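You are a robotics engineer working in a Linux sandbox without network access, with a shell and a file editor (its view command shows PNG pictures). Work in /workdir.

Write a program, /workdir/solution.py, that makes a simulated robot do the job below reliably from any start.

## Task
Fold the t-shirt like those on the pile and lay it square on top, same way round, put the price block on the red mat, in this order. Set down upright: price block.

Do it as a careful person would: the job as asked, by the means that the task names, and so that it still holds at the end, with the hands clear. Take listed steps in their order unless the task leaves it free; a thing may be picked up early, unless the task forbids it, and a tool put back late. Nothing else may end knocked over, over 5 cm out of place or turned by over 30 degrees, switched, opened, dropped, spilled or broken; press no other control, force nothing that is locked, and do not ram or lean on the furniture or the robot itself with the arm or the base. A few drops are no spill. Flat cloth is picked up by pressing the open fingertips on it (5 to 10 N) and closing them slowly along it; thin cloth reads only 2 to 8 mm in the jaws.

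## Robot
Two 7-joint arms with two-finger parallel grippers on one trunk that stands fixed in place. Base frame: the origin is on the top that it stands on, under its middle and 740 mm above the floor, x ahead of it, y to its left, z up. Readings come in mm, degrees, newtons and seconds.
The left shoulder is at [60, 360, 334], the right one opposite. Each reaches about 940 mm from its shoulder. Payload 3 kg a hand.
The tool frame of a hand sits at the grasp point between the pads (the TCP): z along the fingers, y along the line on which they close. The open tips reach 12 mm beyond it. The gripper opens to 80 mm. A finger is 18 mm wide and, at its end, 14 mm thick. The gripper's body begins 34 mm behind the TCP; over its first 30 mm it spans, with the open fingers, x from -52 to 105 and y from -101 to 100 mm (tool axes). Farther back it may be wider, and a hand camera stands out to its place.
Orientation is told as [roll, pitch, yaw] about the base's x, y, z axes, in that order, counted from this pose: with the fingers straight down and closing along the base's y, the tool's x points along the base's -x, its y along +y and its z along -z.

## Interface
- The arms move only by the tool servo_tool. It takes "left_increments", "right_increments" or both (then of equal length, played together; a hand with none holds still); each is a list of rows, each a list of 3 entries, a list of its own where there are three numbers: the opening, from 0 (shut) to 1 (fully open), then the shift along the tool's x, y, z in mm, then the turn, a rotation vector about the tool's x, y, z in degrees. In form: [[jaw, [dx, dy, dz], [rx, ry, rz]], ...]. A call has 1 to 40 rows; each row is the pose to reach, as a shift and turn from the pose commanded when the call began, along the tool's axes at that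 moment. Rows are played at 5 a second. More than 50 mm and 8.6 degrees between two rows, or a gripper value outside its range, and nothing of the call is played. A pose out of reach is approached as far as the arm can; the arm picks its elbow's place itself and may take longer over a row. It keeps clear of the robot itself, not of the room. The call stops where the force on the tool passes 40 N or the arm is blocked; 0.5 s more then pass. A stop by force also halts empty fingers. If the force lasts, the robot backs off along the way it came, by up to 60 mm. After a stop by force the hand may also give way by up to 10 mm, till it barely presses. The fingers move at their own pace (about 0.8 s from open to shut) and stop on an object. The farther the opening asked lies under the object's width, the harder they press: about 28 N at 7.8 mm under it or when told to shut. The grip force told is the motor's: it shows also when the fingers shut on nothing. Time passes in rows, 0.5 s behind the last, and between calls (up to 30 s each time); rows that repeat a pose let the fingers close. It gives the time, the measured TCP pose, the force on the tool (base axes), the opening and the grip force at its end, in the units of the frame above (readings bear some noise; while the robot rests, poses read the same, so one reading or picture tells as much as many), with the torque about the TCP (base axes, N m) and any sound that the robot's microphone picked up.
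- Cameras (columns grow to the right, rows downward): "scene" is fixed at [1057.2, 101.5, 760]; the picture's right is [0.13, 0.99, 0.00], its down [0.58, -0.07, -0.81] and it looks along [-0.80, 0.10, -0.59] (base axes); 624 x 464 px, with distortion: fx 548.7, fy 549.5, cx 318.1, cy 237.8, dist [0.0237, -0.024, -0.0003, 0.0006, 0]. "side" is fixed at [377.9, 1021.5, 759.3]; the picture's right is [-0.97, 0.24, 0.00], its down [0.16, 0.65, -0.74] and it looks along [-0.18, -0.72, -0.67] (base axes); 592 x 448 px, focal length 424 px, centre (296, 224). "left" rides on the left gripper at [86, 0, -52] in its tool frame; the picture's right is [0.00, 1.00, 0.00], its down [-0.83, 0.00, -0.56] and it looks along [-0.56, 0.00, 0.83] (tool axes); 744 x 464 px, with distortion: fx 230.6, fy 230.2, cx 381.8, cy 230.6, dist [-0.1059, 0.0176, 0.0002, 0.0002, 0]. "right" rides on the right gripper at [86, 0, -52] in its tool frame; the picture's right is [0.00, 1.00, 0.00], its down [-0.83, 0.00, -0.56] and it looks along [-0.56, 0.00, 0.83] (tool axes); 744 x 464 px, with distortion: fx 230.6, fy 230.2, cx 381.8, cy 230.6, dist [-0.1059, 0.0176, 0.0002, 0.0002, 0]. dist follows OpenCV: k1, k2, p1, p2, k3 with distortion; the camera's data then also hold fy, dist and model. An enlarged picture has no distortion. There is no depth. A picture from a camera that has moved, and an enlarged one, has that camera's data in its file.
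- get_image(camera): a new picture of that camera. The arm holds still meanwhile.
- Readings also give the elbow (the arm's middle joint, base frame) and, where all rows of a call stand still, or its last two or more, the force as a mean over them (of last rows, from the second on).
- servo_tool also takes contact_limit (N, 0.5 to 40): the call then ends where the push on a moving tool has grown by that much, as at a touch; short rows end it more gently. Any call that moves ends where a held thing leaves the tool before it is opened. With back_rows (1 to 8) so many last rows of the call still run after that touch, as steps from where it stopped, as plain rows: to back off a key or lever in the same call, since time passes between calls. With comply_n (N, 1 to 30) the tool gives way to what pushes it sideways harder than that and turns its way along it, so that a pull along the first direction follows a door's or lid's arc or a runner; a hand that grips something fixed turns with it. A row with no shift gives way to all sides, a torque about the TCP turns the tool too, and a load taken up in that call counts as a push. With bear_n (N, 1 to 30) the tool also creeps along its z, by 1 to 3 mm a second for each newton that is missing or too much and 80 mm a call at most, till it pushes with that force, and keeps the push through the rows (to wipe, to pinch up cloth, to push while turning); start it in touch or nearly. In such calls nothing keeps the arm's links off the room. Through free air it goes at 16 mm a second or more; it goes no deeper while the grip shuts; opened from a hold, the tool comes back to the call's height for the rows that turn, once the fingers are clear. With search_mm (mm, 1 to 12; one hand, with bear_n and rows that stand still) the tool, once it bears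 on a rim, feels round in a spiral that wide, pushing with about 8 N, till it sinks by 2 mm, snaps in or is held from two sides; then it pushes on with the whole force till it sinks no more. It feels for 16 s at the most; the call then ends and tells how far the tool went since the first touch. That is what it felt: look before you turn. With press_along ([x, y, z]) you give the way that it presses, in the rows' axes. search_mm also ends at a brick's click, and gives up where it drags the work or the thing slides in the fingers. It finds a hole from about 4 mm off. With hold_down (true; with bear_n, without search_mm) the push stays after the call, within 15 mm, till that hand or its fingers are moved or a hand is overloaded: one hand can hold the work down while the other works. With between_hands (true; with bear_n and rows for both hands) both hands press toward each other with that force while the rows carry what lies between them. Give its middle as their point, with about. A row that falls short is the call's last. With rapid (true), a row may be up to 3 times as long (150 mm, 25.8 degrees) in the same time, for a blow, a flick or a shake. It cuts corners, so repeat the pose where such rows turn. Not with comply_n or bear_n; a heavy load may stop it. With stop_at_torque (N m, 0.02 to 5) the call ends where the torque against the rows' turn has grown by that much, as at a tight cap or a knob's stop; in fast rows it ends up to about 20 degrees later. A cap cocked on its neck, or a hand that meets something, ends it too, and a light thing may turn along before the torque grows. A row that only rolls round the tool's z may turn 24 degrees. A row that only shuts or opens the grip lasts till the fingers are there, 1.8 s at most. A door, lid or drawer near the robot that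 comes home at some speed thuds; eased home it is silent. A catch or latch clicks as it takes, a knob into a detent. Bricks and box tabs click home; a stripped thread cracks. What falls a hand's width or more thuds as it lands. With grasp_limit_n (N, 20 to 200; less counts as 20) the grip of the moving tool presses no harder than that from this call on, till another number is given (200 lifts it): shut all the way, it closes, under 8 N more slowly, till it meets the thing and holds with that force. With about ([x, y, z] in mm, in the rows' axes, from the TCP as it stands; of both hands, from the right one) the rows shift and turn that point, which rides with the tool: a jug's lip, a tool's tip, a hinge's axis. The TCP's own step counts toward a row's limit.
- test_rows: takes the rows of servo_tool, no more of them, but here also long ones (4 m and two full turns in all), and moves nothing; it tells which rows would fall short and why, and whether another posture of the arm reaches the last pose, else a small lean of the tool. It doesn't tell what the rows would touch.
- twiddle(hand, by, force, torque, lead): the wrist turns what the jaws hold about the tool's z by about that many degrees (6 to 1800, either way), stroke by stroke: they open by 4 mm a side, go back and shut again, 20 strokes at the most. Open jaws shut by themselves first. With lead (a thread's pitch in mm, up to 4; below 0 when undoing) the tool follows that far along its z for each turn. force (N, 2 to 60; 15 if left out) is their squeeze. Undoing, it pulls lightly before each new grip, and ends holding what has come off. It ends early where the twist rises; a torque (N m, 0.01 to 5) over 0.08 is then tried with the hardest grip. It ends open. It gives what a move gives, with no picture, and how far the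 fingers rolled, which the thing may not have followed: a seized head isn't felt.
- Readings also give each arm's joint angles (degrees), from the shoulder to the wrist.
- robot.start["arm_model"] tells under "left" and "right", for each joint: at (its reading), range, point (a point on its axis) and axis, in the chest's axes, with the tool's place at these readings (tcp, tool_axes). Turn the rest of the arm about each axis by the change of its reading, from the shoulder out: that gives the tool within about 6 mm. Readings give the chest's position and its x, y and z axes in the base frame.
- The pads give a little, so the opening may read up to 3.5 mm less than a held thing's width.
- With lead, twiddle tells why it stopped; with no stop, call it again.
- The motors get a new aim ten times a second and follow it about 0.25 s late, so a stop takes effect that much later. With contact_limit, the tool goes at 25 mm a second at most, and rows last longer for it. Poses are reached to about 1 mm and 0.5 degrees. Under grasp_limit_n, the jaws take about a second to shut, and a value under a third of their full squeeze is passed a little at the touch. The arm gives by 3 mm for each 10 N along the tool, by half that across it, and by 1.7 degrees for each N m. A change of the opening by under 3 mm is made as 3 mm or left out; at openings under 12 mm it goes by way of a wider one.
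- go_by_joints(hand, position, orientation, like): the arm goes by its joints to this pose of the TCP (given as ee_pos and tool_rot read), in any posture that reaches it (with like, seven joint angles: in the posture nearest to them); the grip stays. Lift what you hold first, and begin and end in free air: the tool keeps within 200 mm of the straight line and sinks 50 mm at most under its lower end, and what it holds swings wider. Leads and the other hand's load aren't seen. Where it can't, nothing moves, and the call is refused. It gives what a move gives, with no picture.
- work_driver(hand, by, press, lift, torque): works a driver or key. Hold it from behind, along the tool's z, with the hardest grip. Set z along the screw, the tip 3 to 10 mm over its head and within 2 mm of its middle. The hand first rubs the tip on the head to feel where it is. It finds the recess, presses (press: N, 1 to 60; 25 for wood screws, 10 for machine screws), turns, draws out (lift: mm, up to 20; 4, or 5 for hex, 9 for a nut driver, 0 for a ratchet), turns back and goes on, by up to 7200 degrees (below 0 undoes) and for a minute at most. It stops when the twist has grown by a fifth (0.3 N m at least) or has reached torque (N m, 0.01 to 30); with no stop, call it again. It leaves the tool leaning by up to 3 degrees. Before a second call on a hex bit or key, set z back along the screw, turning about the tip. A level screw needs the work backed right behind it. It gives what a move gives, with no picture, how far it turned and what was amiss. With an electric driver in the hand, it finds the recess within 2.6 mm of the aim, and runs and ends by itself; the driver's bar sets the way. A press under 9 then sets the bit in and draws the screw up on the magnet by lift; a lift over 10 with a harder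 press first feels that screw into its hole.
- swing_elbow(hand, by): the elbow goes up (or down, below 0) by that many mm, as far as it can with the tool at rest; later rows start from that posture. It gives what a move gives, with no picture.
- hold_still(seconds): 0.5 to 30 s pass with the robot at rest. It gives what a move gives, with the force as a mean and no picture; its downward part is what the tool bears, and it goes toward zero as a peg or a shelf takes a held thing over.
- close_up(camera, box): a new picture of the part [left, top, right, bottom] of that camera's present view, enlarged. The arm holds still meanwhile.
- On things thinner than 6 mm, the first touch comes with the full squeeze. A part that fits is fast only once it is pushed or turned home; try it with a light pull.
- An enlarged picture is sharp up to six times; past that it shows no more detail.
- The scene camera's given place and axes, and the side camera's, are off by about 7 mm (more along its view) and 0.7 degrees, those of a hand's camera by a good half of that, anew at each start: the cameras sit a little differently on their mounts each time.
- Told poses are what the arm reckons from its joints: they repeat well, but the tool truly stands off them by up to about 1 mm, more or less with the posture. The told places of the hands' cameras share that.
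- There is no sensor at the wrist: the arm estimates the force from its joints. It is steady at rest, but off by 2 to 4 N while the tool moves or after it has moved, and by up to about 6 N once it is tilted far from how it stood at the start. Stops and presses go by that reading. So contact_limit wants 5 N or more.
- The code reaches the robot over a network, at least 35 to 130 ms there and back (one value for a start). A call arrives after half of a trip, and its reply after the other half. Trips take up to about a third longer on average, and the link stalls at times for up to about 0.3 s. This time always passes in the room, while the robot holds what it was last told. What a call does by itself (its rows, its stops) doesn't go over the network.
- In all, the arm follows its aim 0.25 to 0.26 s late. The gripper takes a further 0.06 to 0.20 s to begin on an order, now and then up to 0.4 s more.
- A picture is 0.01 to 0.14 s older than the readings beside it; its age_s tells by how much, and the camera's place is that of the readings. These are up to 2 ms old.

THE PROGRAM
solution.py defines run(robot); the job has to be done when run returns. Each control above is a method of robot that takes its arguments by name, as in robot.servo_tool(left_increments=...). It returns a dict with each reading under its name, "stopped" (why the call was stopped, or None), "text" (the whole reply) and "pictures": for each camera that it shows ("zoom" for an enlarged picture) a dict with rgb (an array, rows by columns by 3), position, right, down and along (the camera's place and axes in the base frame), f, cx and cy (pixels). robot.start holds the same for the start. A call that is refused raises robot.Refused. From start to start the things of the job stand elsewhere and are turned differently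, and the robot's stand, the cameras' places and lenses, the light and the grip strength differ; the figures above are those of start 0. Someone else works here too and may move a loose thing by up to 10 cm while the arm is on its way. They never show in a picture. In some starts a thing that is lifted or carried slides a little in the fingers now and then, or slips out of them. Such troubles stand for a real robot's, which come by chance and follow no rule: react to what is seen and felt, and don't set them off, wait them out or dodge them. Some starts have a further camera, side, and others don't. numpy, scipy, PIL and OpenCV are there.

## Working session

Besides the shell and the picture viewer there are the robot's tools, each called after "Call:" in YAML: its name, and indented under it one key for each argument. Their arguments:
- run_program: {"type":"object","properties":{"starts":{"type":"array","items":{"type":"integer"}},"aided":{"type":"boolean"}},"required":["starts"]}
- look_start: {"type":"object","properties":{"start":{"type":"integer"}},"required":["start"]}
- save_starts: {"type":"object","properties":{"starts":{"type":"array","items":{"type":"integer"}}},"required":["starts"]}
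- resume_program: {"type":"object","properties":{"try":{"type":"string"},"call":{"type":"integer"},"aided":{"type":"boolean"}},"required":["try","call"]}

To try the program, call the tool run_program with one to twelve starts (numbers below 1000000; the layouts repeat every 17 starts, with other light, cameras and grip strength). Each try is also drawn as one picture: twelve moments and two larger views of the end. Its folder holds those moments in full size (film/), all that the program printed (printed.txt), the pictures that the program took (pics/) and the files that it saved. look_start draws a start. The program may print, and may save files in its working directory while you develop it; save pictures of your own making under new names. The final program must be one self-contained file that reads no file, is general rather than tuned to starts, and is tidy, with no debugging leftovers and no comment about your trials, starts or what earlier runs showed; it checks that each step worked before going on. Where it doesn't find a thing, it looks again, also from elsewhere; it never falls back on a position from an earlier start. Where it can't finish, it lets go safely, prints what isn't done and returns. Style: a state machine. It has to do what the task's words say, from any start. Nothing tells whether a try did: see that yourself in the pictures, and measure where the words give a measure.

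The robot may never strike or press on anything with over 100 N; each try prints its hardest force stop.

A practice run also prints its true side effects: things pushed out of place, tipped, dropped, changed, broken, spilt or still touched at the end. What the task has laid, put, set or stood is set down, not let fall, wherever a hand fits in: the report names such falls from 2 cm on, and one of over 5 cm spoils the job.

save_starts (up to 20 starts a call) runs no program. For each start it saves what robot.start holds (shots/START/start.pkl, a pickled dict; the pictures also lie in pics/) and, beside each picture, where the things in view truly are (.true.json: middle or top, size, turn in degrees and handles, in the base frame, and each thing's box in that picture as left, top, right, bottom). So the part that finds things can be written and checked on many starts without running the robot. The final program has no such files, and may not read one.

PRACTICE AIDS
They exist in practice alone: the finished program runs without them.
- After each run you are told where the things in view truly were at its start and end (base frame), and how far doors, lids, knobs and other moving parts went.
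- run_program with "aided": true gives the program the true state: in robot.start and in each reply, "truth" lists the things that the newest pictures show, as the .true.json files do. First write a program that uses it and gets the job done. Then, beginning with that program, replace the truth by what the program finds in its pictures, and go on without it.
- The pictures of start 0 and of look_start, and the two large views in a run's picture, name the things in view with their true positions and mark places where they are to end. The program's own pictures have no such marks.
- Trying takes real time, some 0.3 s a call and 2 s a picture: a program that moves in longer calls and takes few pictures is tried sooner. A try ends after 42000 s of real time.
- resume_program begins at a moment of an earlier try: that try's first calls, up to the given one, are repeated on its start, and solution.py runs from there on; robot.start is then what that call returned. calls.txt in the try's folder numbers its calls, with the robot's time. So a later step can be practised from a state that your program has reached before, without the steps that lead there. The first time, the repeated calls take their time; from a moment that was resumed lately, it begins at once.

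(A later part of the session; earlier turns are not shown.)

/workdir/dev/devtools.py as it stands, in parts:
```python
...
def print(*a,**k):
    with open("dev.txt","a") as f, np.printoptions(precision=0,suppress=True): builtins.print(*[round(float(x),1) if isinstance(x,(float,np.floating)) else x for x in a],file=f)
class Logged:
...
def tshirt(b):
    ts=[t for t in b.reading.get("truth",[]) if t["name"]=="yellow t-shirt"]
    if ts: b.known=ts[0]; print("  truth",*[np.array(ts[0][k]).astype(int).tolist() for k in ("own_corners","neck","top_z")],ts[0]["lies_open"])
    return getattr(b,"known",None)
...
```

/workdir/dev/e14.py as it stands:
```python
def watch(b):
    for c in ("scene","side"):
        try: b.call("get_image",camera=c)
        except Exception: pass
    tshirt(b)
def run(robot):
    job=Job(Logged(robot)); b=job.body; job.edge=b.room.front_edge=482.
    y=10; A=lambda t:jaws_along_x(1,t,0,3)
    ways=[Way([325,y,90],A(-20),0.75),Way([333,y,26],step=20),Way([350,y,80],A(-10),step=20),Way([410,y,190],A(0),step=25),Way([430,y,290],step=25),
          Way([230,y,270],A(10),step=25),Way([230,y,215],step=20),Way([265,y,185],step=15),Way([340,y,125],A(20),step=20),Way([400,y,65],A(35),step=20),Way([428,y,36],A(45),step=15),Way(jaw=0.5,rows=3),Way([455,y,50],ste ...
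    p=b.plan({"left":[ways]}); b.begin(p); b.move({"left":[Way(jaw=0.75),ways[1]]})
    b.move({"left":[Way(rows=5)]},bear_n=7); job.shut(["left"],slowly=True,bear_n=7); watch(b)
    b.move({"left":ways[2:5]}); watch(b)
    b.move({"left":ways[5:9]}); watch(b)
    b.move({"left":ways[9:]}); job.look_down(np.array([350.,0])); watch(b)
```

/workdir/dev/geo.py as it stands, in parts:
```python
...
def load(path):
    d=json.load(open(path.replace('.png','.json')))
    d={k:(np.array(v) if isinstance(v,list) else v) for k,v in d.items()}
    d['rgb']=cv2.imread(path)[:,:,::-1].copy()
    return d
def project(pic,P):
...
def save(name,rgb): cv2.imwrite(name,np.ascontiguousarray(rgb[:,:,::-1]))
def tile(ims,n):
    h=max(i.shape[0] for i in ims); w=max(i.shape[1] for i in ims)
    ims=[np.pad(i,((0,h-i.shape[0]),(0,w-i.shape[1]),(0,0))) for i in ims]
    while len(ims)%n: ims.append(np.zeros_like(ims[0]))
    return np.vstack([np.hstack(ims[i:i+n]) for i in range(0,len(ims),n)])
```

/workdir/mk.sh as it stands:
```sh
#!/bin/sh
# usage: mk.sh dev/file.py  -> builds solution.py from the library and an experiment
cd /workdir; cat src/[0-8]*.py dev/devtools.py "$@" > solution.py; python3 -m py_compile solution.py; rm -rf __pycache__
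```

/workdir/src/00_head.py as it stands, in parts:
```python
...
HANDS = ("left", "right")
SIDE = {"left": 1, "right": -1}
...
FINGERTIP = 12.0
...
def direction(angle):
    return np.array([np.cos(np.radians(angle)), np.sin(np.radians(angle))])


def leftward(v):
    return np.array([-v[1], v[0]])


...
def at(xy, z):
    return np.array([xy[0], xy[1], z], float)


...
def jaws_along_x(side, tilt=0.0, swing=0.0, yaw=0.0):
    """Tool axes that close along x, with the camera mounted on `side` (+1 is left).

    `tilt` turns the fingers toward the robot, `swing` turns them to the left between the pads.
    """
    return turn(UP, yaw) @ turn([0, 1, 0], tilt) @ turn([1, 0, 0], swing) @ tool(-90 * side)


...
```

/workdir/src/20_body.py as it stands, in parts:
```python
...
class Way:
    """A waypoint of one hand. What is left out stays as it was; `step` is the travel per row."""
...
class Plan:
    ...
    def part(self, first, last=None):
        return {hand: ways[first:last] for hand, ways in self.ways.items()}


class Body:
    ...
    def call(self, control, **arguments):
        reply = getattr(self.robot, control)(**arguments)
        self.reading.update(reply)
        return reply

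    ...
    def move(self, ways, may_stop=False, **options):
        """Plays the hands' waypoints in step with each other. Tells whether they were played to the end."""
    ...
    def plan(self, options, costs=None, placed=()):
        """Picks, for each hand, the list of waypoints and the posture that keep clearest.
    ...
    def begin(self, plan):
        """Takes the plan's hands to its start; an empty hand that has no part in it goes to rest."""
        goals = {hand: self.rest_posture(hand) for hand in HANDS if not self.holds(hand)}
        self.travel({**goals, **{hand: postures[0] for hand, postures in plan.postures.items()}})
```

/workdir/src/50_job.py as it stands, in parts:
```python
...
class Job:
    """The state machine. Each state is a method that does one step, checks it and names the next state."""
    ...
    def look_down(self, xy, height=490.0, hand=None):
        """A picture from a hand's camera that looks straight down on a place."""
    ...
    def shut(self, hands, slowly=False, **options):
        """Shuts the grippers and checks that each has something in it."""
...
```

```bash
cd /workdir && cat src/40_find.py dev/devtools.py dev/e13.py dev/tops.py dev/view.py dev/geo.py
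```

```text
# ---------------------------------------------------------------------------- finding things in pictures

class Box:
    """A rectangle seen from above: `along` is the direction of its length."""

    def __init__(self, points, angle):
        self.angle, self.along = angle, direction(angle)
        self.across = leftward(self.along)
        local = points @ np.array([self.along, self.across]).T
        low, high = local.min(0), local.max(0)
        self.length, self.width = high - low
        self.centre = (low + high) / 2 @ np.array([self.along, self.across])

    @classmethod
    def narrowest(cls, points, near=0.0, span=90.0):
        hull = cv2.convexHull(points.astype(np.float32))[:, 0].astype(float)
        return min((cls(hull, near + step) for step in np.arange(-span, span, 0.5)), key=lambda box: box.width)

    def point(self, along, across=0.0):
        return self.centre + along * self.along + across * self.across


class Patch:
    """One connected piece of a colour on a level raster."""

    def __init__(self, grid, mask):
        self.grid, self.mask = grid, ndimage.binary_fill_holes(mask)
        self.outline = grid.outline(self.mask)
        self.centre = grid.xy[self.mask].mean(0)
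        self.area = self.mask.sum() * grid.cell ** 2

    def covers(self, xy):
        return self.grid.lookup(self.mask, xy)

    def fullness(self, radius):
        """For each point of the outline, the share of a disc round it that the patch covers."""
        kernel = disc(radius / self.grid.cell).astype(np.float32)
        share = cv2.filter2D(self.mask.astype(np.float32), -1, kernel / kernel.sum(), borderType=cv2.BORDER_CONSTANT)
        return self.grid.lookup(share, self.outline)


class Overhead:
    """A picture from above, laid on the level plane at height z."""

    def __init__(self, picture, z, front_edge, cell=2.0):
        reach = min(0.9 * (picture.position[2] - z), 460)
        x, y = picture.position[:2]
        self.grid = Grid((max(x - reach, -120), min(x + reach, front_edge + 70)), (y - reach, y + reach), cell)
        self.colours = picture.colours(self.grid.points(z))

    def patches(self, mask, least, most=np.inf):
        found = [Patch(self.grid, piece) for piece in pieces(mask, least / self.grid.cell ** 2)]
        return [patch for patch in found if patch.area <= most]

    def red_patches(self):
        """The red patches as two lists: suns printed on a shirt, and those that lie by themselves."""
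        suns, others = [], []
        for patch in self.patches(opened(self.colours.red, 3 / self.grid.cell), 600):
            ring = grown(patch.mask, 12 / self.grid.cell) & ~grown(patch.mask, 5 / self.grid.cell)
            (suns if self.colours.yellow[ring].mean() > 0.45 else others).append(patch)
        return suns, others

    def garments(self):
        mask = self.colours.cloth
        for patch in self.red_patches()[1]:
            mask = mask & ~grown(patch.mask, 5 / self.grid.cell)
        return self.patches(closed(opened(mask, 1), 5 / self.grid.cell), 12000)

    def packet(self, garment):
        """A folded shirt's rectangle, with `along` from the collar to the fold; None if no print shows."""
        suns = [sun for sun in self.red_patches()[0] if garment.covers(sun.centre)]
        waves = self.colours.blue & grown(garment.mask, 6 / self.grid.cell)
        if not suns or waves.sum() * self.grid.cell ** 2 < 600:
            return None
        box = Box.narrowest(garment.outline, heading(self.grid.xy[waves].mean(0) - suns[0].centre), 25)
        box.sun = suns[0].centre
        return box


def find_pile(picture, front_edge):
    view = Overhead(picture, PILE_HEIGHT - 10, front_edge)
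    for box in map(view.packet, view.garments()):
        if box and abs(box.width - FOLDED_WIDTH) < 70 and abs(box.length - FOLDED_LENGTH) < 70:
            return box
    return None


def find_shirt(picture, front_edge, pile, z=4.0):
    view = Overhead(picture, z, front_edge)
    for garment in view.garments():
        if not garment.covers(pile.centre) and np.linalg.norm(garment.centre - pile.centre) > 150:
            garment.view = view
            return garment
    return None


def find_mat(picture, front_edge):
    area = MAT_SIZE[0] * MAT_SIZE[1]
    for patch in Overhead(picture, MAT_SIZE[2], front_edge).red_patches()[1]:
        if 0.45 * area < patch.area < 1.4 * area:
            return Box.narrowest(patch.outline)
    return None


def find_block(picture, front_edge):
    view = Overhead(picture, BLOCK_SIZE[2], front_edge, cell=1.0)
    mask = (view.colours.wood | view.colours.yellow) & (view.grid.xy[..., 0] < front_edge + 10)
    for patch in view.garments():
        mask &= ~grown(patch.mask, 4)
    boxes = [Box.narrowest(patch.outline) for patch in view.patches(closed(opened(mask, 3), 3), 600, 4500)]
    boxes = [box for box in boxes if 40 < box.length < 90 and 14 < box.width < 60]
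    return min(boxes, key=lambda box: np.hypot(box.length - BLOCK_SIZE[0], box.width - BLOCK_SIZE[1]), default=None)


def find_front_edge(picture):
    """The x at which the table top meets its wooden rim, in a picture taken from beyond it."""
    grid = Grid((300, 700), picture.position[1] + np.array([-200, 200]), 1.0)
    share = picture.colours(grid.points(0)).wood.mean(1)
    if share.max() < 0.4:
        return None
    return float(grid.xy[np.argmax(share > 0.5 * share.max()), 0, 0])


def carved(pictures, grid, heights):
    """The cells of a stack of rasters that show as cloth in every picture which has them in view."""
    masks = [ndimage.binary_fill_holes(closed(picture.colours().cloth, 2)) for picture in pictures]
    solid = []
    for z in heights:
        points = grid.points(z)
        seen = np.array([picture.sees(points) for picture in pictures])
        cloth = np.array([picture.sample(mask, points) > 0.4 for picture, mask in zip(pictures, masks)])
        solid.append((cloth | ~seen).all(0) & (seen.sum(0) >= 2))
    return np.array(solid)


def summits(values, places, apart):
    """Indices of the local minima of `values`, the lowest first."""
    order, found = np.argsort(values), []
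    for i in order:
        if not np.isfinite(values[i]):
            break
        near = np.linalg.norm(places - places[i], axis=1) < apart
        if values[i] <= values[near].min() and not near[found].any():
            found.append(i)
    return found


def find_lobes(shirt):
    """The three ends that stick out most from a heap, as (tip, outward direction); the loneliest first."""
    tips = shirt.outline[summits(shirt.fullness(60), shirt.outline, 50)[:3]]
    lobes = []
    for tip in tips:
        near = shirt.mask & (np.linalg.norm(shirt.grid.xy - tip, axis=2) < 70)
        lobes.append((tip, unit(tip - shirt.grid.xy[near].mean(0))))
    return sorted(lobes, key=lambda lobe: -np.linalg.norm(tips - lobe[0], axis=1).sum())


def find_hanging_tips(pictures, holder):
    """The lowest points of a shirt that hangs from `holder`, the lowest first."""
    grid = Grid(holder[0] + np.array([-150, 150]), holder[1] + np.array([-150, 150]), 3.0)
    heights = np.arange(max(holder[2] - 580, 80), holder[2] - 220, 3.0)
    solid = ndimage.binary_opening(carved(pictures, grid, heights), np.ones((2, 2, 2)))
    bottom = np.where(solid.any(0), heights[solid.argmax(0)], np.inf)
    places, levels = grid.xy[np.isfinite(bottom)], bottom[np.isfinite(bottom)]
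    tips = []
    for i in summits(levels, places, 28):
        end = (np.linalg.norm(places - places[i], axis=1) < 28) & (levels < levels[i] + 10)
        tips.append(at(places[end].mean(0), levels[i]))
    return [tip for tip in tips if tip[2] < tips[0][2] + 70]


def find_hem(shirt, facing=180.0):
    """The two ends of the longest straight stretch of the outline that faces a heading, the left one first."""
    outline, best = shirt.outline, (0, None)
    for angle in facing + np.arange(-40.0, 40.5, 1.0):
        outward = direction(angle)
        depth, along = outline @ outward, outline @ leftward(outward)
        span = np.unique(np.round(along[depth > depth.max() - 14] / 6))
        if len(span) > best[0]:
            best = (len(span), outward)
    outward = best[1]
    sideways = leftward(outward) * np.sign(leftward(outward)[1])
    band = outline[outline @ outward > (outline @ outward).max() - 50]
    return [band[np.argmax(band @ (outward + side * sideways))] for side in (1, -1)], 6 * best[0]


class Layout:
    """A shirt that lies lengthwise with its hem toward the robot, measured from the middle of the hem."""

    def __init__(self, shirt):
        self.shirt = shirt
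        points = shirt.grid.xy[shirt.mask]
        self.hem, self.along = np.array([points[:, 0].min(), shirt.centre[1]]), np.array([1.0, 0.0])
        self.across = leftward(self.along)
        stations = np.arange(45.0, 215.0, 6.0)
        for _ in range(3):
            middle = [(self.reach(1, a) - self.reach(-1, a)) / 2 for a in stations]
            slope, offset = np.polyfit(stations, middle, 1)
            self.hem = self.hem + offset * self.across
            self.along = unit(self.along + slope * self.across)
            self.across = leftward(self.along)
            inner = np.abs((points - self.hem) @ self.across) < 60
            self.hem = self.hem + np.percentile((points[inner] - self.hem) @ self.along, 0.5) * self.along
        self.widths = np.array([self.reach(1, a) + self.reach(-1, a) for a in stations])
        self.length = ((points - self.hem) @ self.along).max()

    def point(self, along, across=0.0):
        return self.hem + along * self.along + across * self.across

    def reach(self, side, along):
        """How far the cloth reaches from the middle line to one side."""
        steps = np.arange(0.0, 280.0, 1.0)
        covered = self.shirt.covers(self.point(along) + side * steps[:, None] * self.across)
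        return steps[covered].max(initial=0.0)


import time, pickle, builtins, sys
def print(*a,**k):
    with open("dev.txt","a") as f, np.printoptions(precision=0,suppress=True): builtins.print(*[round(float(x),1) if isinstance(x,(float,np.floating)) else x for x in a],file=f)
class Logged:
    def __init__(self, robot):
        self._r = robot; self.start = robot.start; self.Refused = robot.Refused; self.n=0; self.t=robot.start["clock"]
    def __getattr__(self, name):
        def call(**kw):
            t=time.time()
            r = getattr(self._r, name)(**kw)
            self.n+=1
            with open("log.pkl", "ab") as f: pickle.dump((name, kw, {k: v for k, v in r.items() if k != "pictures"}), f)
            if "clock" in r and name not in ("get_image","close_up"):
                hs=[h for h in HANDS if h+"_increments" in kw or kw.get("hand")==h]
                print("  #%d %s t=%.0f (+%.1f, real %.0f)"%(self.n,name[:5],r["clock"],r["clock"]-self.t,time.time()-t), *["%s %s %s F%s gap %s/%s"%(h[0].upper(),np.round(r[h+"_ee_pos"]).astype(int).tolist(),np.round(r[h+"_tool_rot"]).astype(int).tolist(),np.round(r[h+"_contact_force"]).astype(int).tolist(),r[h+"_finger_gap"],r[h+"_grip_force"]) for h in hs], "STOP "+r["stopped"][:110] if r["stopped"] else "")
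            self.t=r.get("clock",self.t)
            return r
        return call
def tshirt(b):
    ts=[t for t in b.reading.get("truth",[]) if t["name"]=="yellow t-shirt"]
    if ts: b.known=ts[0]; print("  truth",*[np.array(ts[0][k]).astype(int).tolist() for k in ("own_corners","neck","top_z")],ts[0]["lies_open"])
    return getattr(b,"known",None)
def explain(b,name,p):
    room=b.room; out=[]; name=sys._getframe(2).f_code.co_name
    for hand,q in p.postures.items():
        arm=room.arms[hand]; centres,radii=arm.spheres(q),arm.radii
        moving,wrist,foot=arm.link>=2,arm.link>=5,arm.link<=1
        c,r=centres[:,moving],radii[moving]; fixed=np.vstack([room.TRUNK,room.things])
        own=np.linalg.norm(centres[:,wrist,None]-centres[:,None,foot],axis=3)
        d=dict(trunk=(np.linalg.norm(c[:,:,None]-fixed[:,:3],axis=3)-r[:,None]-fixed[:,3]),back=(c[:,:,0]-r)-room.back_wall,side=(c[:,:,1]-r)-room.side_walls[0],
          table=3*(np.hypot(np.maximum(c[:,:-1,0]-room.front_edge,0),np.maximum(c[:,:-1,2],0))-r[:-1]),joint=3*np.minimum(q-arm.low,arm.high-q),own=own-radii[wrist,None]-radii[foot],jerk=36-2*np.abs(np.diff(q,axis=0,prepend=q[:1]))+35)
        tcp=arm.pose(q)[0]
        for k,v in d.items():
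            if v.min()<15:
                i=np.unravel_index(v.argmin(),v.shape); out.append("%s.%s%s=%d@%s"%(hand[0],k,i[1]+1 if k in("joint","jerk") else "",v.min(),tcp[i[0]].astype(int).tolist()))
    if len(p.postures)==2:
        v=room.between(p.postures)
        if v.min()<25: out.append("between=%d@%s"%(v.min(),room.arms["left"].pose(p.postures["left"])[0][v.argmin()].astype(int).tolist()))
    if name!="look_down" or p.clearance<15: print("PLAN",name,round(p.clearance),{h[0]:int(o) for h,o in p.option.items()},*out)
class Dev(Job):
    def watch(self):
        for c in ("scene","side"):
            if c in self.body.robot.start["pictures"]: self.body.call("get_image",camera=c)
        tshirt(self.body)
    def look_down(self,*a,**k):
        p=super().look_down(*a,**k); return p
    def choose_lobe(self,lobes):
        t=tshirt(self.body); c=np.array(t["own_corners"][3][:2])
        print("lobes",*[(l[0].astype(int).tolist(),round(heading(l[1])),"d=%d"%np.linalg.norm(l[0]-c)) for l in lobes])
        return min(lobes,key=lambda l:np.linalg.norm(l[0]-c))[:2]
    def true_tip(self,tips,own):
        t=tshirt(self.body); c=np.array(t["own_corners"][2]); best=min(tips,key=lambda p:np.linalg.norm(p-c))
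        print("tips",[p.astype(int).tolist() for p in tips],"own choice", "RIGHT" if own is best else "WRONG","err",best-c); return best
    def choose_tip(self,tips,axis): return self.true_tip(tips,super().choose_tip(tips,axis))
    def match_tip(self,tips,e): print("expected",e); return self.true_tip(tips,super().match_tip(tips,e))
    def see_shirt(self,*a):
        s=super().see_shirt(*a); tshirt(self.body); return s
def run(robot):
    job=Dev(Logged(robot)); state=job.survey; job.watch()
    try:
        while state:
            print("STATE",state.__name__,"call",job.body.robot.n); state=state()
    except Setback as e: print("SETBACK",e); job.watch()
"""tops.py RUN [k=v]: the straight-down wrist pictures of each start of a run, as top views"""
import sys,glob
from geo import *
res=2.0; box=(0,540,-290,290); sel=None; n=None; z=0; only=None
for a in sys.argv[2:]: exec(a)
rows=[]
for d in sorted(glob.glob('/workdir/runs/'+sys.argv[1]+'_*')):
    if only and int(d.split('start')[-1]) not in only: continue
    fs=[f for f in sorted(glob.glob(d+'/pics/*_left.png')+glob.glob(d+'/pics/*_right.png'))]
    ps=[(f,load(f)) for f in fs]; ps=[(f,p) for f,p in ps if p['along'][2]<-0.98 and abs(p['position'][1])<150]
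    if sel: ps=[ps[i] for i in sel if -len(ps)<=i<len(ps)]
    ims=[]
    for f,p in ps:
        im=grid(ortho(p,*box,z,res),box[0],box[2],res); cv2.putText(im,d.split('start')[-1]+' '+f.split('/')[-1][:3],(5,im.shape[0]-8),0,0.5,(255,0,255),2); ims.append(im)
    rows.append(ims)
m=max(map(len,rows))
save('/tmp/s.png',tile([im for r in rows for im in r+[np.zeros((2,2,3),np.uint8)]*(m-len(r))],n or m))
"""view.py RUN idx... : tiles pictures; a suffix o makes a top view of the table"""
import sys,glob
from geo import *
ims=[]; n=3; sc=0.75; box=(0,540,-290,290); z=0; res=1.2
for a in sys.argv[1:]:
    if '=' in a: exec(a); continue
    if not a[0].isdigit() or '_start' in a: d=sorted(glob.glob('/workdir/runs/'+a.lstrip('r')+'*'))[-1]; continue
    o=a.endswith('o'); k=a.rstrip('o')
    for f in sorted(glob.glob(d+'/pics/%03d_*.png'%int(k))):
        p=load(f)
        im=grid(ortho(p,*box,z,res),box[0],box[2],res) if o else cv2.resize(p['rgb'],None,fx=sc,fy=sc,interpolation=cv2.INTER_AREA).copy()
        cv2.putText(im,d.split('/')[-1][4:]+' '+f.split('/')[-1][:-4],(5,im.shape[0]-8),0,0.5,(255,0,255),2); ims.append(im)
save('/tmp/s.png',tile(ims,min(n,len(ims))))
import cv2, numpy as np, json, pickle
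def load(path):
    d=json.load(open(path.replace('.png','.json')))
    d={k:(np.array(v) if isinstance(v,list) else v) for k,v in d.items()}
    d['rgb']=cv2.imread(path)[:,:,::-1].copy()
    return d
def project(pic,P):
    d=np.asarray(P,float)-pic['position']
    z=d@pic['along']; ok=z>1; z=np.where(ok,z,1)
    x=d@pic['right']/z; y=d@pic['down']/z
    r2=x*x+y*y
    if 'dist' in pic and pic['dist'] is not None:
        k1,k2,p1,p2,k3=pic['dist']
        ok&=r2<(8 if pic['f']<300 else 1.0)
        s=1+k1*r2+k2*r2**2+k3*r2**3
        x,y=x*s+2*p1*x*y+p2*(r2+2*x*x), y*s+p1*(r2+2*y*y)+2*p2*x*y
    u=pic['f']*x+pic['cx']; v=pic.get('fy',pic['f'])*y+pic['cy']
    return np.stack([np.where(ok,u,-1e4),np.where(ok,v,-1e4)],-1)
def ortho(pic,x0,x1,y0,y1,z=0,res=1.0):
    X,Y=np.meshgrid(np.arange(x0,x1,res),np.arange(y0,y1,res),indexing='ij')
    uv=project(pic,np.stack([X,Y,np.full_like(X,z,dtype=float)],-1)).astype(np.float32)
    return cv2.remap(pic['rgb'],uv[...,0],uv[...,1],cv2.INTER_CUBIC)
def grid(im,x0,y0,res,step=100):
    im=im.copy()
    for x in range(int(np.ceil(x0/step))*step,int(x0+im.shape[0]*res),step):
        r=int((x-x0)/res); im[r,::3]=(0,255,255); cv2.putText(im,str(x),(2,r-2),0,0.4,(255,0,0),1)
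    for y in range(int(np.ceil(y0/step))*step,int(y0+im.shape[1]*res),step):
        c=int((y-y0)/res); im[::3,c]=(0,255,255); cv2.putText(im,str(y),(c+2,12),0,0.4,(255,0,0),1)
    return im
def save(name,rgb): cv2.imwrite(name,np.ascontiguousarray(rgb[:,:,::-1]))
def tile(ims,n):
    h=max(i.shape[0] for i in ims); w=max(i.shape[1] for i in ims)
    ims=[np.pad(i,((0,h-i.shape[0]),(0,w-i.shape[1]),(0,0))) for i in ims]
    while len(ims)%n: ims.append(np.zeros_like(ims[0]))
    return np.vstack([np.hstack(ims[i:i+n]) for i in range(0,len(ims),n)])
```

View /workdir/start0/pics/000_scene.png

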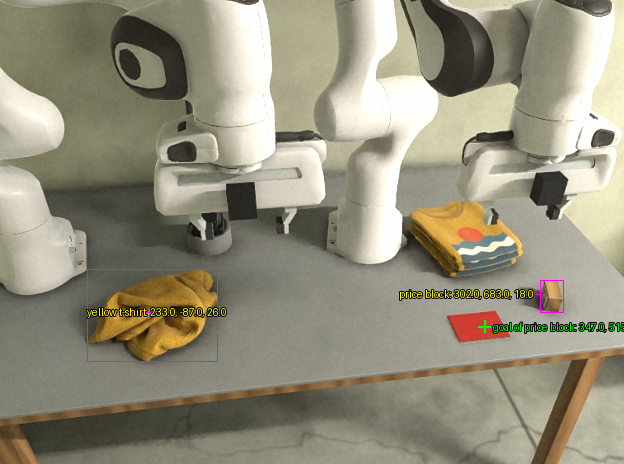

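```bash
cd /workdir && sed -i 's/Way(\[333,y,26\],step=20)/Way([333,y,38],step=20)/' dev/e14.py && ./mk.sh dev/e14.py && cd dev && ls ../runs/017_start8/pics | tail -22 | tr '\n' ' '; sed -n '/STATE stack/,$p' ../runs/017_start8/dev.txt | cut -c1-170
```

```text
122_left.json 122_left.png 124_left.json 124_left.png 127_scene.json 127_scene.png 128_side.json 128_side.png 131_scene.json 131_scene.png 132_side.json 132_side.png 134_scene.json 134_scene.png 135_side.json 135_side.png 137_scene.json 137_scene.png 138_side.json 138_side.png 142_left.json 142_left.png STATE stack call 94
  #95 go_by t=194 (+3.1, real 2) L [319, 548, 399] [0, 34, 0] F[0, 1, 2] gap 39.7/0.2 
  #96 go_by t=196 (+2.8, real 2) R [460, -360, 360] [0, 0, 0] F[0, 1, 0] gap 40.0/0.1 
  #97 servo t=198 (+1.4, real 1) L [319, 548, 399] [0, 34, 0] F[0, 1, 1] gap 79.5/0.0 
  #99 go_by t=201 (+3.2, real 2) L [464, 30, 400] [0, 34, 0] F[0, 2, 2] gap 79.5/0.0 
  truth [[330, -37, 10], [382, 101, 14], [382, 44, 5], [367, -7, 16]] [314, -3, 12] 39 0.3
packet [405.  20.] 5.5 201.5 213.1 overhang 28.9 pile [215. 546.] -1.1 178.0 211.7
PLAN stack 27 {'l': 7}
  #101 go_by t=205 (+3.6, real 3) L [537, 57, 42] [64, 15, 122] F[2, 0, 0] gap 79.5/0.1 
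  #102 servo t=206 (+1.6, real 5) L [493, 37, 12] [64, 15, 122] F[0, 1, 0] gap 79.5/0.1 
  truth [[330, -37, 10], [382, 101, 14], [382, 44, 5], [367, -7, 16]] [314, -3, 12] 39 0.3
  #105 servo t=209 (+2.4, real 29) L [493, 37, 13] [64, 14, 122] F[0, 1, 2] gap 4.1/33.4 
  #106 servo t=212 (+3.4, real 54) L [418, 66, 307] [23, 28, 101] F[1, 0, -1] gap 3.8/33.2 
  truth [[434, 84, 85], [438, 126, 157], [412, 70, 187], [471, 16, 76]] [369, 57, 128] 325 0.1
  #109 servo t=219 (+6.8, real 78) L [104, 553, 266] [39, 24, 107] F[0, 1, 0] gap 3.8/32.5 
  truth [[91, 562, 61], [123, 607, 110], [93, 554, 144], [147, 501, 63]] [45, 538, 90] 281 0.1
  #112 servo t=223 (+4.3, real 45) L [307, 550, 94] [49, 21, 111] F[0, 0, 1] gap 3.8/33.3 
  truth [[127, 559, 71], [173, 603, 64], [194, 572, 81], [168, 495, 63]] [127, 539, 83] 117 0.2
  #115 servo t=226 (+3.3, real 26) L [376, 548, 220] [49, 21, 111] F[0, 1, 0] gap 40.0/0.1 
  #116 go_by t=229 (+2.7, real 2) L [317, 546, 400] [0, 34, 0] F[0, 1, 0] gap 40.0/0.1 
  #117 servo t=231 (+1.4, real 1) L [317, 546, 400] [0, 34, 0] F[0, 1, 0] gap 80.0/0.0 
```

Call:
resume_program:
  try: "017_start8"
  call: 94
  aided: true

```text
start 8: the program ran to its end; ended at 221 s after 19 calls; force stops 0; side effects: none; picture: runs/019_start8/film.png
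truly, at the start (base frame, mm): yellow t-shirt middle [254.0, -52.0, 26.0], its own corners (two of the hem, then the upper outer ends) [[236.0, -47.0, 1.0], [276.0, -101.0, 1.0], [302.0, -134.0, 5.0], [180.0, 14.0, 1.0]], the middle of its top edge [268.0, -166.0, 1.0], 24% lying open; price block middle [396.0, 600.0, 18.0], turned 73.0 degrees; red mat top [397.0, 465.0, 3.0], turned 90.0 degrees; folded yellow t-shirt middle [212.0, 546.0, 52.0], turned 87.0 degrees; folded yellow t-shirt middle [208.0, 555.0, 31.0], turned 88.0 degrees; folded yellow t-shirt middle [203.0, 551.0, 10.0], turned 85.0 degrees
truly, at the end (base frame, mm): yellow t-shirt middle [327.0, 12.0, 23.0], its own corners (two of the hem, then the upper outer ends) [[330.0, -41.0, 9.0], [376.0, 88.0, 26.0], [229.0, 47.0, 21.0], [245.0, -45.0, 15.0]], the middle of its top edge [411.0, -1.0, 36.0], 21% lying open; price block middle [396.0, 600.0, 18.0], turned 73.0 degrees; red mat top [397.0, 465.0, 3.0], turned 90.0 degrees
```

```bash
cd /workdir/dev && cut -c1-170 ../runs/019_start8/dev.txt; ls ../runs/019_start8/pics/*.png | xargs -n1 basename | tail -12 | tr '\n' ' '
cat > crop.py <<'E'
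"""crop.py RUN idx... [c=(x,y,z)] [r=mm]: crops of the fixed cameras' pictures round a place"""
import sys,glob
from geo import *
ims=[]; n=4; c=(350,0,100); r=230; px=360
for a in sys.argv[1:]:
    if '=' in a: exec(a); continue
    if '_start' in a: d=sorted(glob.glob('/workdir/runs/'+a+'*'))[0]; continue
    for f in sorted(glob.glob(d+'/pics/%03d_*.png'%int(a))):
        p=load(f); u=project(p,np.array(c,float)); s=r*p['f']/((np.array(c)-p['position'])@p['along'])
        k=px/(2*s); M=np.array([[k,0,px/2-k*u[0]],[0,k,px/2-k*u[1]]])
        im=cv2.warpAffine(p['rgb'],M,(px,px),flags=cv2.INTER_CUBIC)
        cv2.putText(im,d.split('/')[-1].replace('_start','/')+' '+f.split('/')[-1][:-4],(5,im.shape[0]-8),0,0.45,(255,0,255),1); ims.append(im)
save('/tmp/s.png',tile(ims,min(n,len(ims))))
E
```

```text
PLAN run 35 {'l': 0}
  #1 go_by t=193 (+2.8, real 2) R [460, -360, 360] [0, 0, 0] F[-1, 1, 0] gap 40.0/0.0 
  #2 go_by t=196 (+3.0, real 2) L [325, 10, 90] [20, 0, -87] F[-1, 1, 1] gap 39.7/0.0 
  #3 servo t=198 (+1.8, real 3) L [333, 10, 38] [20, 0, -87] F[0, 1, 1] gap 59.7/0.0 
  #4 servo t=200 (+1.6, real 15) L [336, 11, 31] [20, 0, -87] F[1, 3, 1] gap 59.7/0.0 
  #5 servo t=203 (+3.2, real 35) L [340, 10, 20] [20, 0, -87] F[0, 4, 9] gap 4.1/32.6 
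  truth [[329, -38, 8], [379, 100, 15], [382, 43, 5], [363, -8, 9]] [344, -2, 9] 46 0.3
  #8 servo t=207 (+3.8, real 42) L [430, 10, 287] [0, 0, -87] F[1, 1, 0] gap 3.8/33.6 
  truth [[326, -39, 10], [390, 92, 21], [356, 19, 93], [384, -39, 88]] [429, -2, 277] 294 0.2
  #11 servo t=212 (+5.0, real 66) L [340, 10, 122] [-20, 0, -87] F[0, 2, 2] gap 3.5/33.3 
  truth [[318, -39, 8], [366, 87, 31], [170, 33, 17], [223, -38, 13]] [336, -2, 112] 135 0.2
  #14 servo t=216 (+4.7, real 48) L [470, 10, 159] [-45, 0, -87] F[0, 1, 3] gap 40.3/0.0 
  #15 go_by t=220 (+3.2, real 6) L [392, 0, 399] [0, 34, 0] F[0, 0, 2] gap 40.3/0.0 
  #16 servo t=221 (+1.4, real 1) L [392, 0, 399] [0, 34, 0] F[0, 0, 2] gap 80.0/0.1 
  truth [[330, -41, 9], [376, 88, 26], [229, 47, 21], [245, -45, 15]] [411, -1, 36] 77 0.2
127_scene.png 128_side.png 130_scene.png 131_side.png 133_scene.png 134_side.png 138_left.png 139_scene.png 140_side.png 
```

```bash
cd /workdir/dev && python3 crop.py 019_start8 127 130 133 139 128 131 134 140 && cp /tmp/s.png /tmp/a.png && python3 crop.py 017_start8 127 131 128 132 'c=(200,550,150)' 134 137 135 138
```

```text
(no output)
```

View /tmp/a.png

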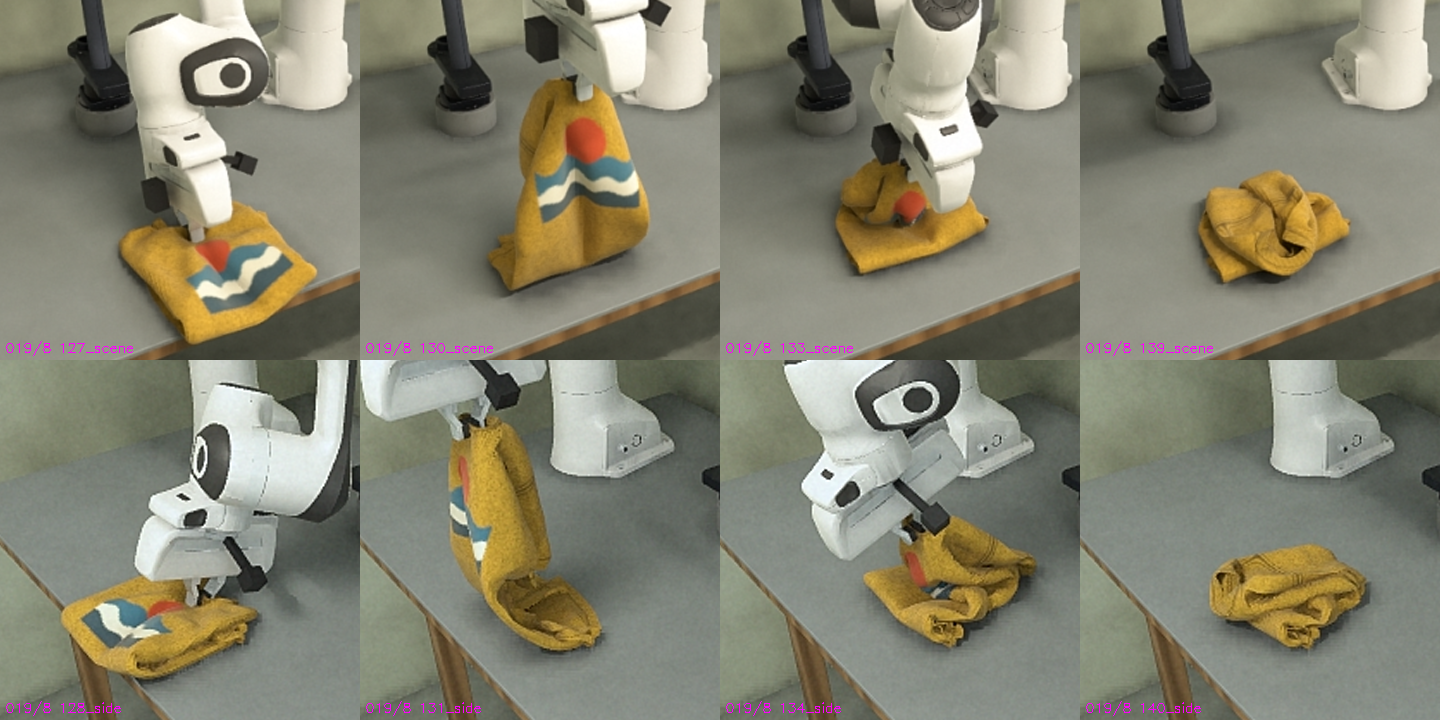

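View /tmp/s.png

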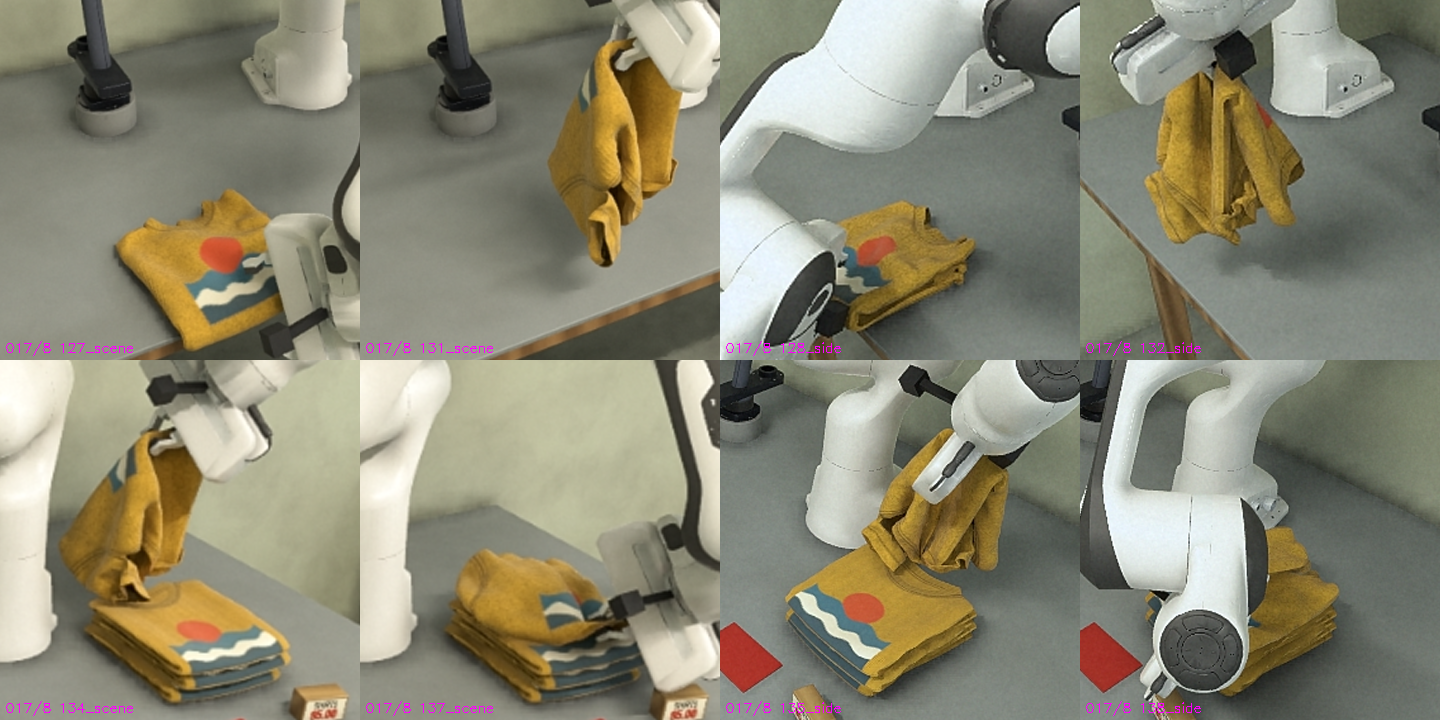

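```bash
cd /workdir/dev && ls ../shots | tr '\n' ' '; echo; python3 - <<'E'
import json,glob,numpy as np
t=json.load(open(glob.glob('/workdir/shots/0/pics/*scene.true.json')[0]))
print(json.dumps(t)[:1800])
for s in range(17):
    fs=glob.glob('/workdir/shots/%d/pics/*.true.json'%s)
    th={}
    for f in fs:
        d=json.load(open(f)); d=d if isinstance(d,list) else d.get('things',d)
        for x in d:
            p=x.get('middle',x.get('top'))
            th[(x['name'],round(p[2]))]=(np.round(p[:2]).astype(int).tolist(),x.get('turn',x.get('turn_deg',x.get('yaw'))))
    print(s,*['%s%d %s %s|'%(k[0][:3],k[1],v[0],v[1]) for k,v in sorted(th.items())])
E
```

```text
0 1 10 1000 11 12 13 14 15 16 17 18 2 26 3 34 4 43 5 5003 6 7 8 9 999999 
{"time_s": 0.0, "things": [{"name": "yellow t-shirt", "centre": [233.0, -87.0, 26.0], "corners": [[348.0, -112.0, 5.0], [289.0, -3.0, 31.0], [126.0, -5.0, 7.0], [210.0, -199.0, 8.0]], "top_z": 73.0, "own_corners": [[215.0, -82.0, 1.0], [254.0, -136.0, 1.0], [279.0, -170.0, 5.0], [161.0, -20.0, 1.0]], "lies_open": 0.24, "neck": [244.0, -201.0, 1.0], "box": [87, 269, 217, 361]}, {"name": "price block", "centre": [302.0, 683.0, 18.0], "size": [56.0, 28.0, 36.0], "yaw": -17.0, "tilt": 0, "foot_top_z": [0.0, 36.0], "box": [540, 280, 563, 312]}, {"name": "red mat", "top": [347.0, 515.0, 3.0], "size": [100.0, 70.0], "yaw": 90.0}]}Traceback (most recent call last):
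  File "<stdin>", line 11, in <module>
TypeError: 'NoneType' object is not subscriptable
```

```bash
cd /workdir/dev && python3 - <<'E'
import json,glob,numpy as np
L={}
for s in range(17):
    th={}
    for f in glob.glob('/workdir/shots/%d/pics/*.true.json'%s):
        for x in json.load(open(f))['things']:
            p=x.get('centre',x.get('top'))
            th[(x['name'][:3],round(p[2]))]=(np.round(p[:2]).astype(int).tolist(),x.get('yaw'))
    L[s]=th
    print(s,*['%s%d %s %s|'%(k[0],k[1],v[0],v[1]) for k,v in sorted(th.items()) if k[0]!='yel'])
E
grep -h -o '"folded yellow[^}]*' ../shots/*/pics/*.true.json | head -3; cat piles.py | head -20
```

```text
0 pri18 [302, 683] -17.0| red3 [347, 515] 90.0|
1 fol10 [180, 554] 94.0| fol31 [185, 559] 97.0| fol52 [192, 558] 96.0| pri18 [311, 762] -114.0| red3 [347, 565] 90.0|
2 fol10 [55, 599] 89.0| fol31 [58, 603] 92.0| fol52 [64, 597] 91.0| pri18 [277, 688] -33.0| red3 [347, 565] 90.0|
3 fol10 [158, 651] 108.0| fol31 [161, 661] 110.0| fol52 [167, 654] 109.0| pri18 [372, 685] 116.0| red3 [347, 565] 90.0|
4 fol10 [102, 565] 70.0| fol31 [109, 570] 72.0| fol52 [109, 561] 71.0| pri18 [309, 718] -155.0| red3 [347, 515] 90.0|
5 fol10 [167, 570] 106.0| fol31 [171, 579] 109.0| fol52 [177, 574] 108.0| pri18 [399, 756] -127.0| red3 [397, 565] 90.0|
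6 fol31 [128, 598] 84.0| fol52 [130, 586] 83.0| pri18 [398, 606] 98.0| red3 [347, 565] 90.0|
7 fol10 [130, 566] 66.0| fol31 [137, 572] 69.0| fol52 [136, 565] 68.0| pri18 [326, 578] 95.0| red3 [397, 515] 90.0|
8 fol10 [203, 551] 85.0| fol31 [208, 555] 88.0| fol52 [212, 546] 87.0| pri18 [396, 600] 73.0| red3 [397, 465] 90.0|
9 fol31 [219, 45] 72.0| fol52 [219, 36] 71.0| pri18 [372, 234] -26.0| red3 [397, 115] 90.0|
10 fol10 [94, 603] 102.0| fol31 [98, 612] 104.0| fol52 [105, 610] 103.0| pri18 [381, 722] 26.0| red3 [397, 565] 90.0|
11 fol10 [159, 564] 89.0| fol31 [162, 569] 92.0| fol52 [168, 563] 90.0| pri18 [329, 719] -167.0| red3 [347, 565] 90.0|
12 fol10 [138, 582] 67.0| fol31 [145, 587] 70.0| fol52 [145, 580] 69.0| pri18 [372, 766] -173.0| red3 [397, 515] 90.0|
13 fol10 [208, 558] 61.0| fol31 [216, 560] 63.0| fol52 [214, 557] 62.0| pri18 [425, 641] 118.0| red3 [397, 515] 90.0|
14 fol52 [149, 591] 75.0| pri18 [355, 674] -122.0| red3 [347, 565] 90.0|
15 fol10 [140, 573] 60.0| fol31 [148, 576] 62.0| fol52 [146, 572] 61.0| pri18 [384, 644] -89.0| red3 [347, 565] 90.0|
16 fol10 [171, 547] 77.0| fol31 [177, 554] 79.0| fol52 [178, 539] 78.0| pri18 [334, 724] 92.0| red3 [397, 465] 90.0|
"folded yellow t-shirt", "centre": [192.0, 558.0, 52.0], "size": [189.0, 229.0, 21.0], "yaw": 96.0, "tilt": 0, "foot_top_z": [42.0, 62.0], "box": [160, 173, 310, 299]
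"folded yellow t-shirt", "centre": [185.0, 559.0, 31.0], "size": [189.0, 229.0, 21.0], "yaw": 97.0, "tilt": 0, "foot_top_z": [18.0, 43.0], "box": [183, 167, 316, 283]
"folded yellow t-shirt", "centre": [180.0, 554.0, 10.0], "size": [189.0, 229.0, 21.0], "yaw": 94.0, "tilt": 0, "foot_top_z": [-2.0, 22.0], "box": [178, 160, 312, 265]
import json,glob
def layout(n):
    out={}
    for f in glob.glob(f'/workdir/shots/{n}/pics/*.true.json'):
        for t in json.load(open(f))['things']:
            if t['name'].startswith('folded'):
                if t['centre'][2]>45: out['pile']=t
            else: out[t['name']]=t
    return out
if __name__=='__main__':
    for n in list(range(17))+[17,34]:
        L=layout(n); p=L.get('pile'); print(n,p and (p['centre'][:2],p['yaw']),L['red mat']['top'][:2],L['price block']['centre'][:2],L['price block']['yaw'])
```

```bash
cd /workdir && cat > dev/e15.py <<'E'
def watch(b):
    for c in ("scene","side"):
        try: b.call("get_image",camera=c)
        except Exception: pass
    tshirt(b)
def run(robot):
    job=Job(Logged(robot)); b=job.body; edge=job.edge=b.room.front_edge=482.
    yaw=5.5; along=direction(yaw); across=leftward(along); fold=np.array([511.,30.]); goal=np.array([edge+2,200.])
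    options={}; costs={}
    for hand,side in SIDE.items():
        g=fold-27*along+76*side*across; e=goal+[0,76*side]
        options[hand]=[]; costs[hand]=[]
        for swing,last,swing2 in itertools.product((0,8,16),(30,45,60),(0,15,30)):
            def way(xy,z,tilt,yaw,sw,**more):
                axes=jaws_along_x(side,tilt,-side*sw,yaw); return Way(at(xy,z)-FINGERTIP*axes[:,2],axes,**more)
            options[hand].append([way(g+43*along,34,62,yaw,swing,jaw=1.0),way(g,8,62,yaw,swing,step=15),way(g-5*along,50,45,yaw,swing,step=20),
              way(g-50*along,150,20,yaw,swing,step=25),way(g-110*along,255,5,yaw,swing,step=25),
              way(e-[215,0],240,15,0,swing2,step=30),way(e-[205,0],200,15,0,swing2,step=15),way(e-[165,0],168,20,0,swing2,step=15),
              way(e-[98,0],118,30,0,swing2,step=20),way(e-[40,0],60,last,0,swing2,step=20),way(e,14,last,0,swing2,step=15),Way(jaw=0.7,rows=3),way(e+[45,0],30,last,0,swing2,step=15),way(e+[50,0],140,30,0,swing2)])
            costs[hand].append(0.5*swing+0.3*(60-last)+0.3*swing2)
    p=b.plan(options,costs); b.begin(p); b.move(p.part(0,2)); job.shut(HANDS); watch(b)
    b.move(p.part(2,6)); watch(b)
    b.move(p.part(6,9)); watch(b)
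    b.move(p.part(9)); job.look_down(np.array([400.,200])); watch(b)
E
./mk.sh dev/e15.py
```

```text
(no output)
```

Call:
resume_program:
  try: "017_start8"
  call: 94
  aided: true

```text
start 8: the program ran to its end; ended at 240 s after 24 calls; force stops 0; side effects: none; picture: runs/020_start8/film.png
truly, at the start (base frame, mm): yellow t-shirt middle [254.0, -52.0, 26.0], its own corners (two of the hem, then the upper outer ends) [[236.0, -47.0, 1.0], [276.0, -101.0, 1.0], [302.0, -134.0, 5.0], [180.0, 14.0, 1.0]], the middle of its top edge [268.0, -166.0, 1.0], 24% lying open; price block middle [396.0, 600.0, 18.0], turned 73.0 degrees; red mat top [397.0, 465.0, 3.0], turned 90.0 degrees; folded yellow t-shirt middle [212.0, 546.0, 52.0], turned 87.0 degrees; folded yellow t-shirt middle [208.0, 555.0, 31.0], turned 88.0 degrees; folded yellow t-shirt middle [203.0, 551.0, 10.0], turned 85.0 degrees
truly, at the end (base frame, mm): yellow t-shirt middle [410.0, 200.0, 15.0], its own corners (two of the hem, then the upper outer ends) [[317.0, 154.0, 8.0], [354.0, 287.0, 23.0], [373.0, 229.0, 15.0], [367.0, 181.0, 19.0]], the middle of its top edge [313.0, 199.0, 17.0], 28% lying open; price block middle [396.0, 600.0, 18.0], turned 73.0 degrees; red mat top [397.0, 465.0, 3.0], turned 90.0 degrees
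```

```bash
cd /workdir/dev; cut -c1-190 ../runs/020_start8/dev.txt; ls ../runs/020_start8/pics/*.png | xargs -n1 basename | tail -9 | tr '\n' ' '; I=$(ls ../runs/020_start8/pics/*.png | xargs -n1 basename | tail -9 | cut -c1-3 | tr '\n' ' '); python3 crop.py 020_start8 'c=(400,130,90)' r=260 n=5 px=300 $I
```

```text
PLAN run 11 {'l': 6, 'r': 13} l.joint4=13@[282, 276, 211] between=12@[480, 103, 58]
  #1 go_by t=195 (+4.1, real 3) L [530, 108, 40] [-62, 0, -84] F[0, -3, 2] gap 39.7/0.1 
  #2 go_by t=197 (+2.7, real 2) R [460, -361, 360] [0, 0, 0] F[0, 0, 0] gap 40.0/0.0 
REFUSED it found no way there; nothing moved right [ -0. -27.   0. 142.  -0.  65.   0.] [  9.  73.  26.  57.   5. 108. -61.]
  #3 go_by t=201 (+3.5, real 2) L [460, 360, 360] [0, 0, 0] F[-1, 2, 1] gap 39.7/0.1 
  #4 go_by t=204 (+3.3, real 2) L [530, 108, 39] [-62, 0, -85] F[0, 1, 1] gap 39.7/0.0 
REFUSED it found no way there; nothing moved right [ -0. -27.   0. 142.  -0.  65.   0.] [  9.  73.  26.  57.   5. 108. -61.]
  #5 servo t=209 (+4.9, real 3) R [545, -44, 41] [62, -4, 89] F[-1, 0, 3] gap 80.0/0.1 
  #6 servo t=211 (+1.6, real 1) L [488, 105, 14] [-62, 0, -84] F[0, 2, 1] gap 79.5/0.2 R [502, -48, 14] [62, -4, 88] F[-2, 0, 4] gap 80.0/0.1 
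  #7 servo t=217 (+6.0, real 84) L [489, 105, 15] [-62, 0, -84] F[3, 2, 4] gap 6.7/32.6 R [502, -48, 15] [62, -4, 88] F[-2, 0, 4] gap 8.1/12.7 
  truth [[331, -36, 10], [386, 104, 13], [384, 45, 5], [372, -6, 17]] [321, 0, 18] 36 0.3
  #10 servo t=222 (+5.1, real 64) L [272, 276, 252] [-15, 0, -90] F[1, 0, 3] gap 6.4/33.0 R [272, 122, 253] [15, -15, 86] F[0, 2, 1] gap 7.8/11.7 
  truth [[277, 157, 68], [271, 290, 110], [284, 228, 124], [273, 174, 121]] [262, 185, 74] 272 0.1
  #13 servo t=225 (+3.6, real 43) L [392, 276, 128] [-30, 0, -90] F[1, 0, 3] gap 6.4/33.1 R [392, 121, 130] [31, -13, 82] F[-1, 1, 4] gap 7.8/11.4 
  truth [[299, 153, 14], [329, 291, 16], [355, 230, 14], [336, 177, 19]] [281, 185, 5] 148 0.2
  #16 servo t=231 (+5.5, real 47) L [540, 277, 151] [-30, 0, -90] F[0, 1, 2] gap 55.4/0.1 R [540, 121, 152] [31, -13, 82] F[-1, 1, 2] gap 55.7/0.0 
  #17 go_by t=236 (+4.6, real 3) R [460, -360, 360] [0, 0, 0] F[0, 2, 0] gap 55.7/0.1 
  #18 go_by t=238 (+2.8, real 2) L [442, 200, 399] [0, 34, 0] F[0, 0, 2] gap 55.4/0.1 
  #19 servo t=239 (+1.1, real 1) L [442, 200, 399] [0, 34, 0] F[0, 0, 2] gap 79.5/0.1 
  truth [[317, 154, 8], [354, 287, 23], [373, 229, 15], [367, 181, 19]] [313, 199, 17] 41 0.3
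132_scene.png 133_side.png 135_scene.png 136_side.png 138_scene.png 139_side.png 145_left.png 146_scene.png 147_side.png 
```

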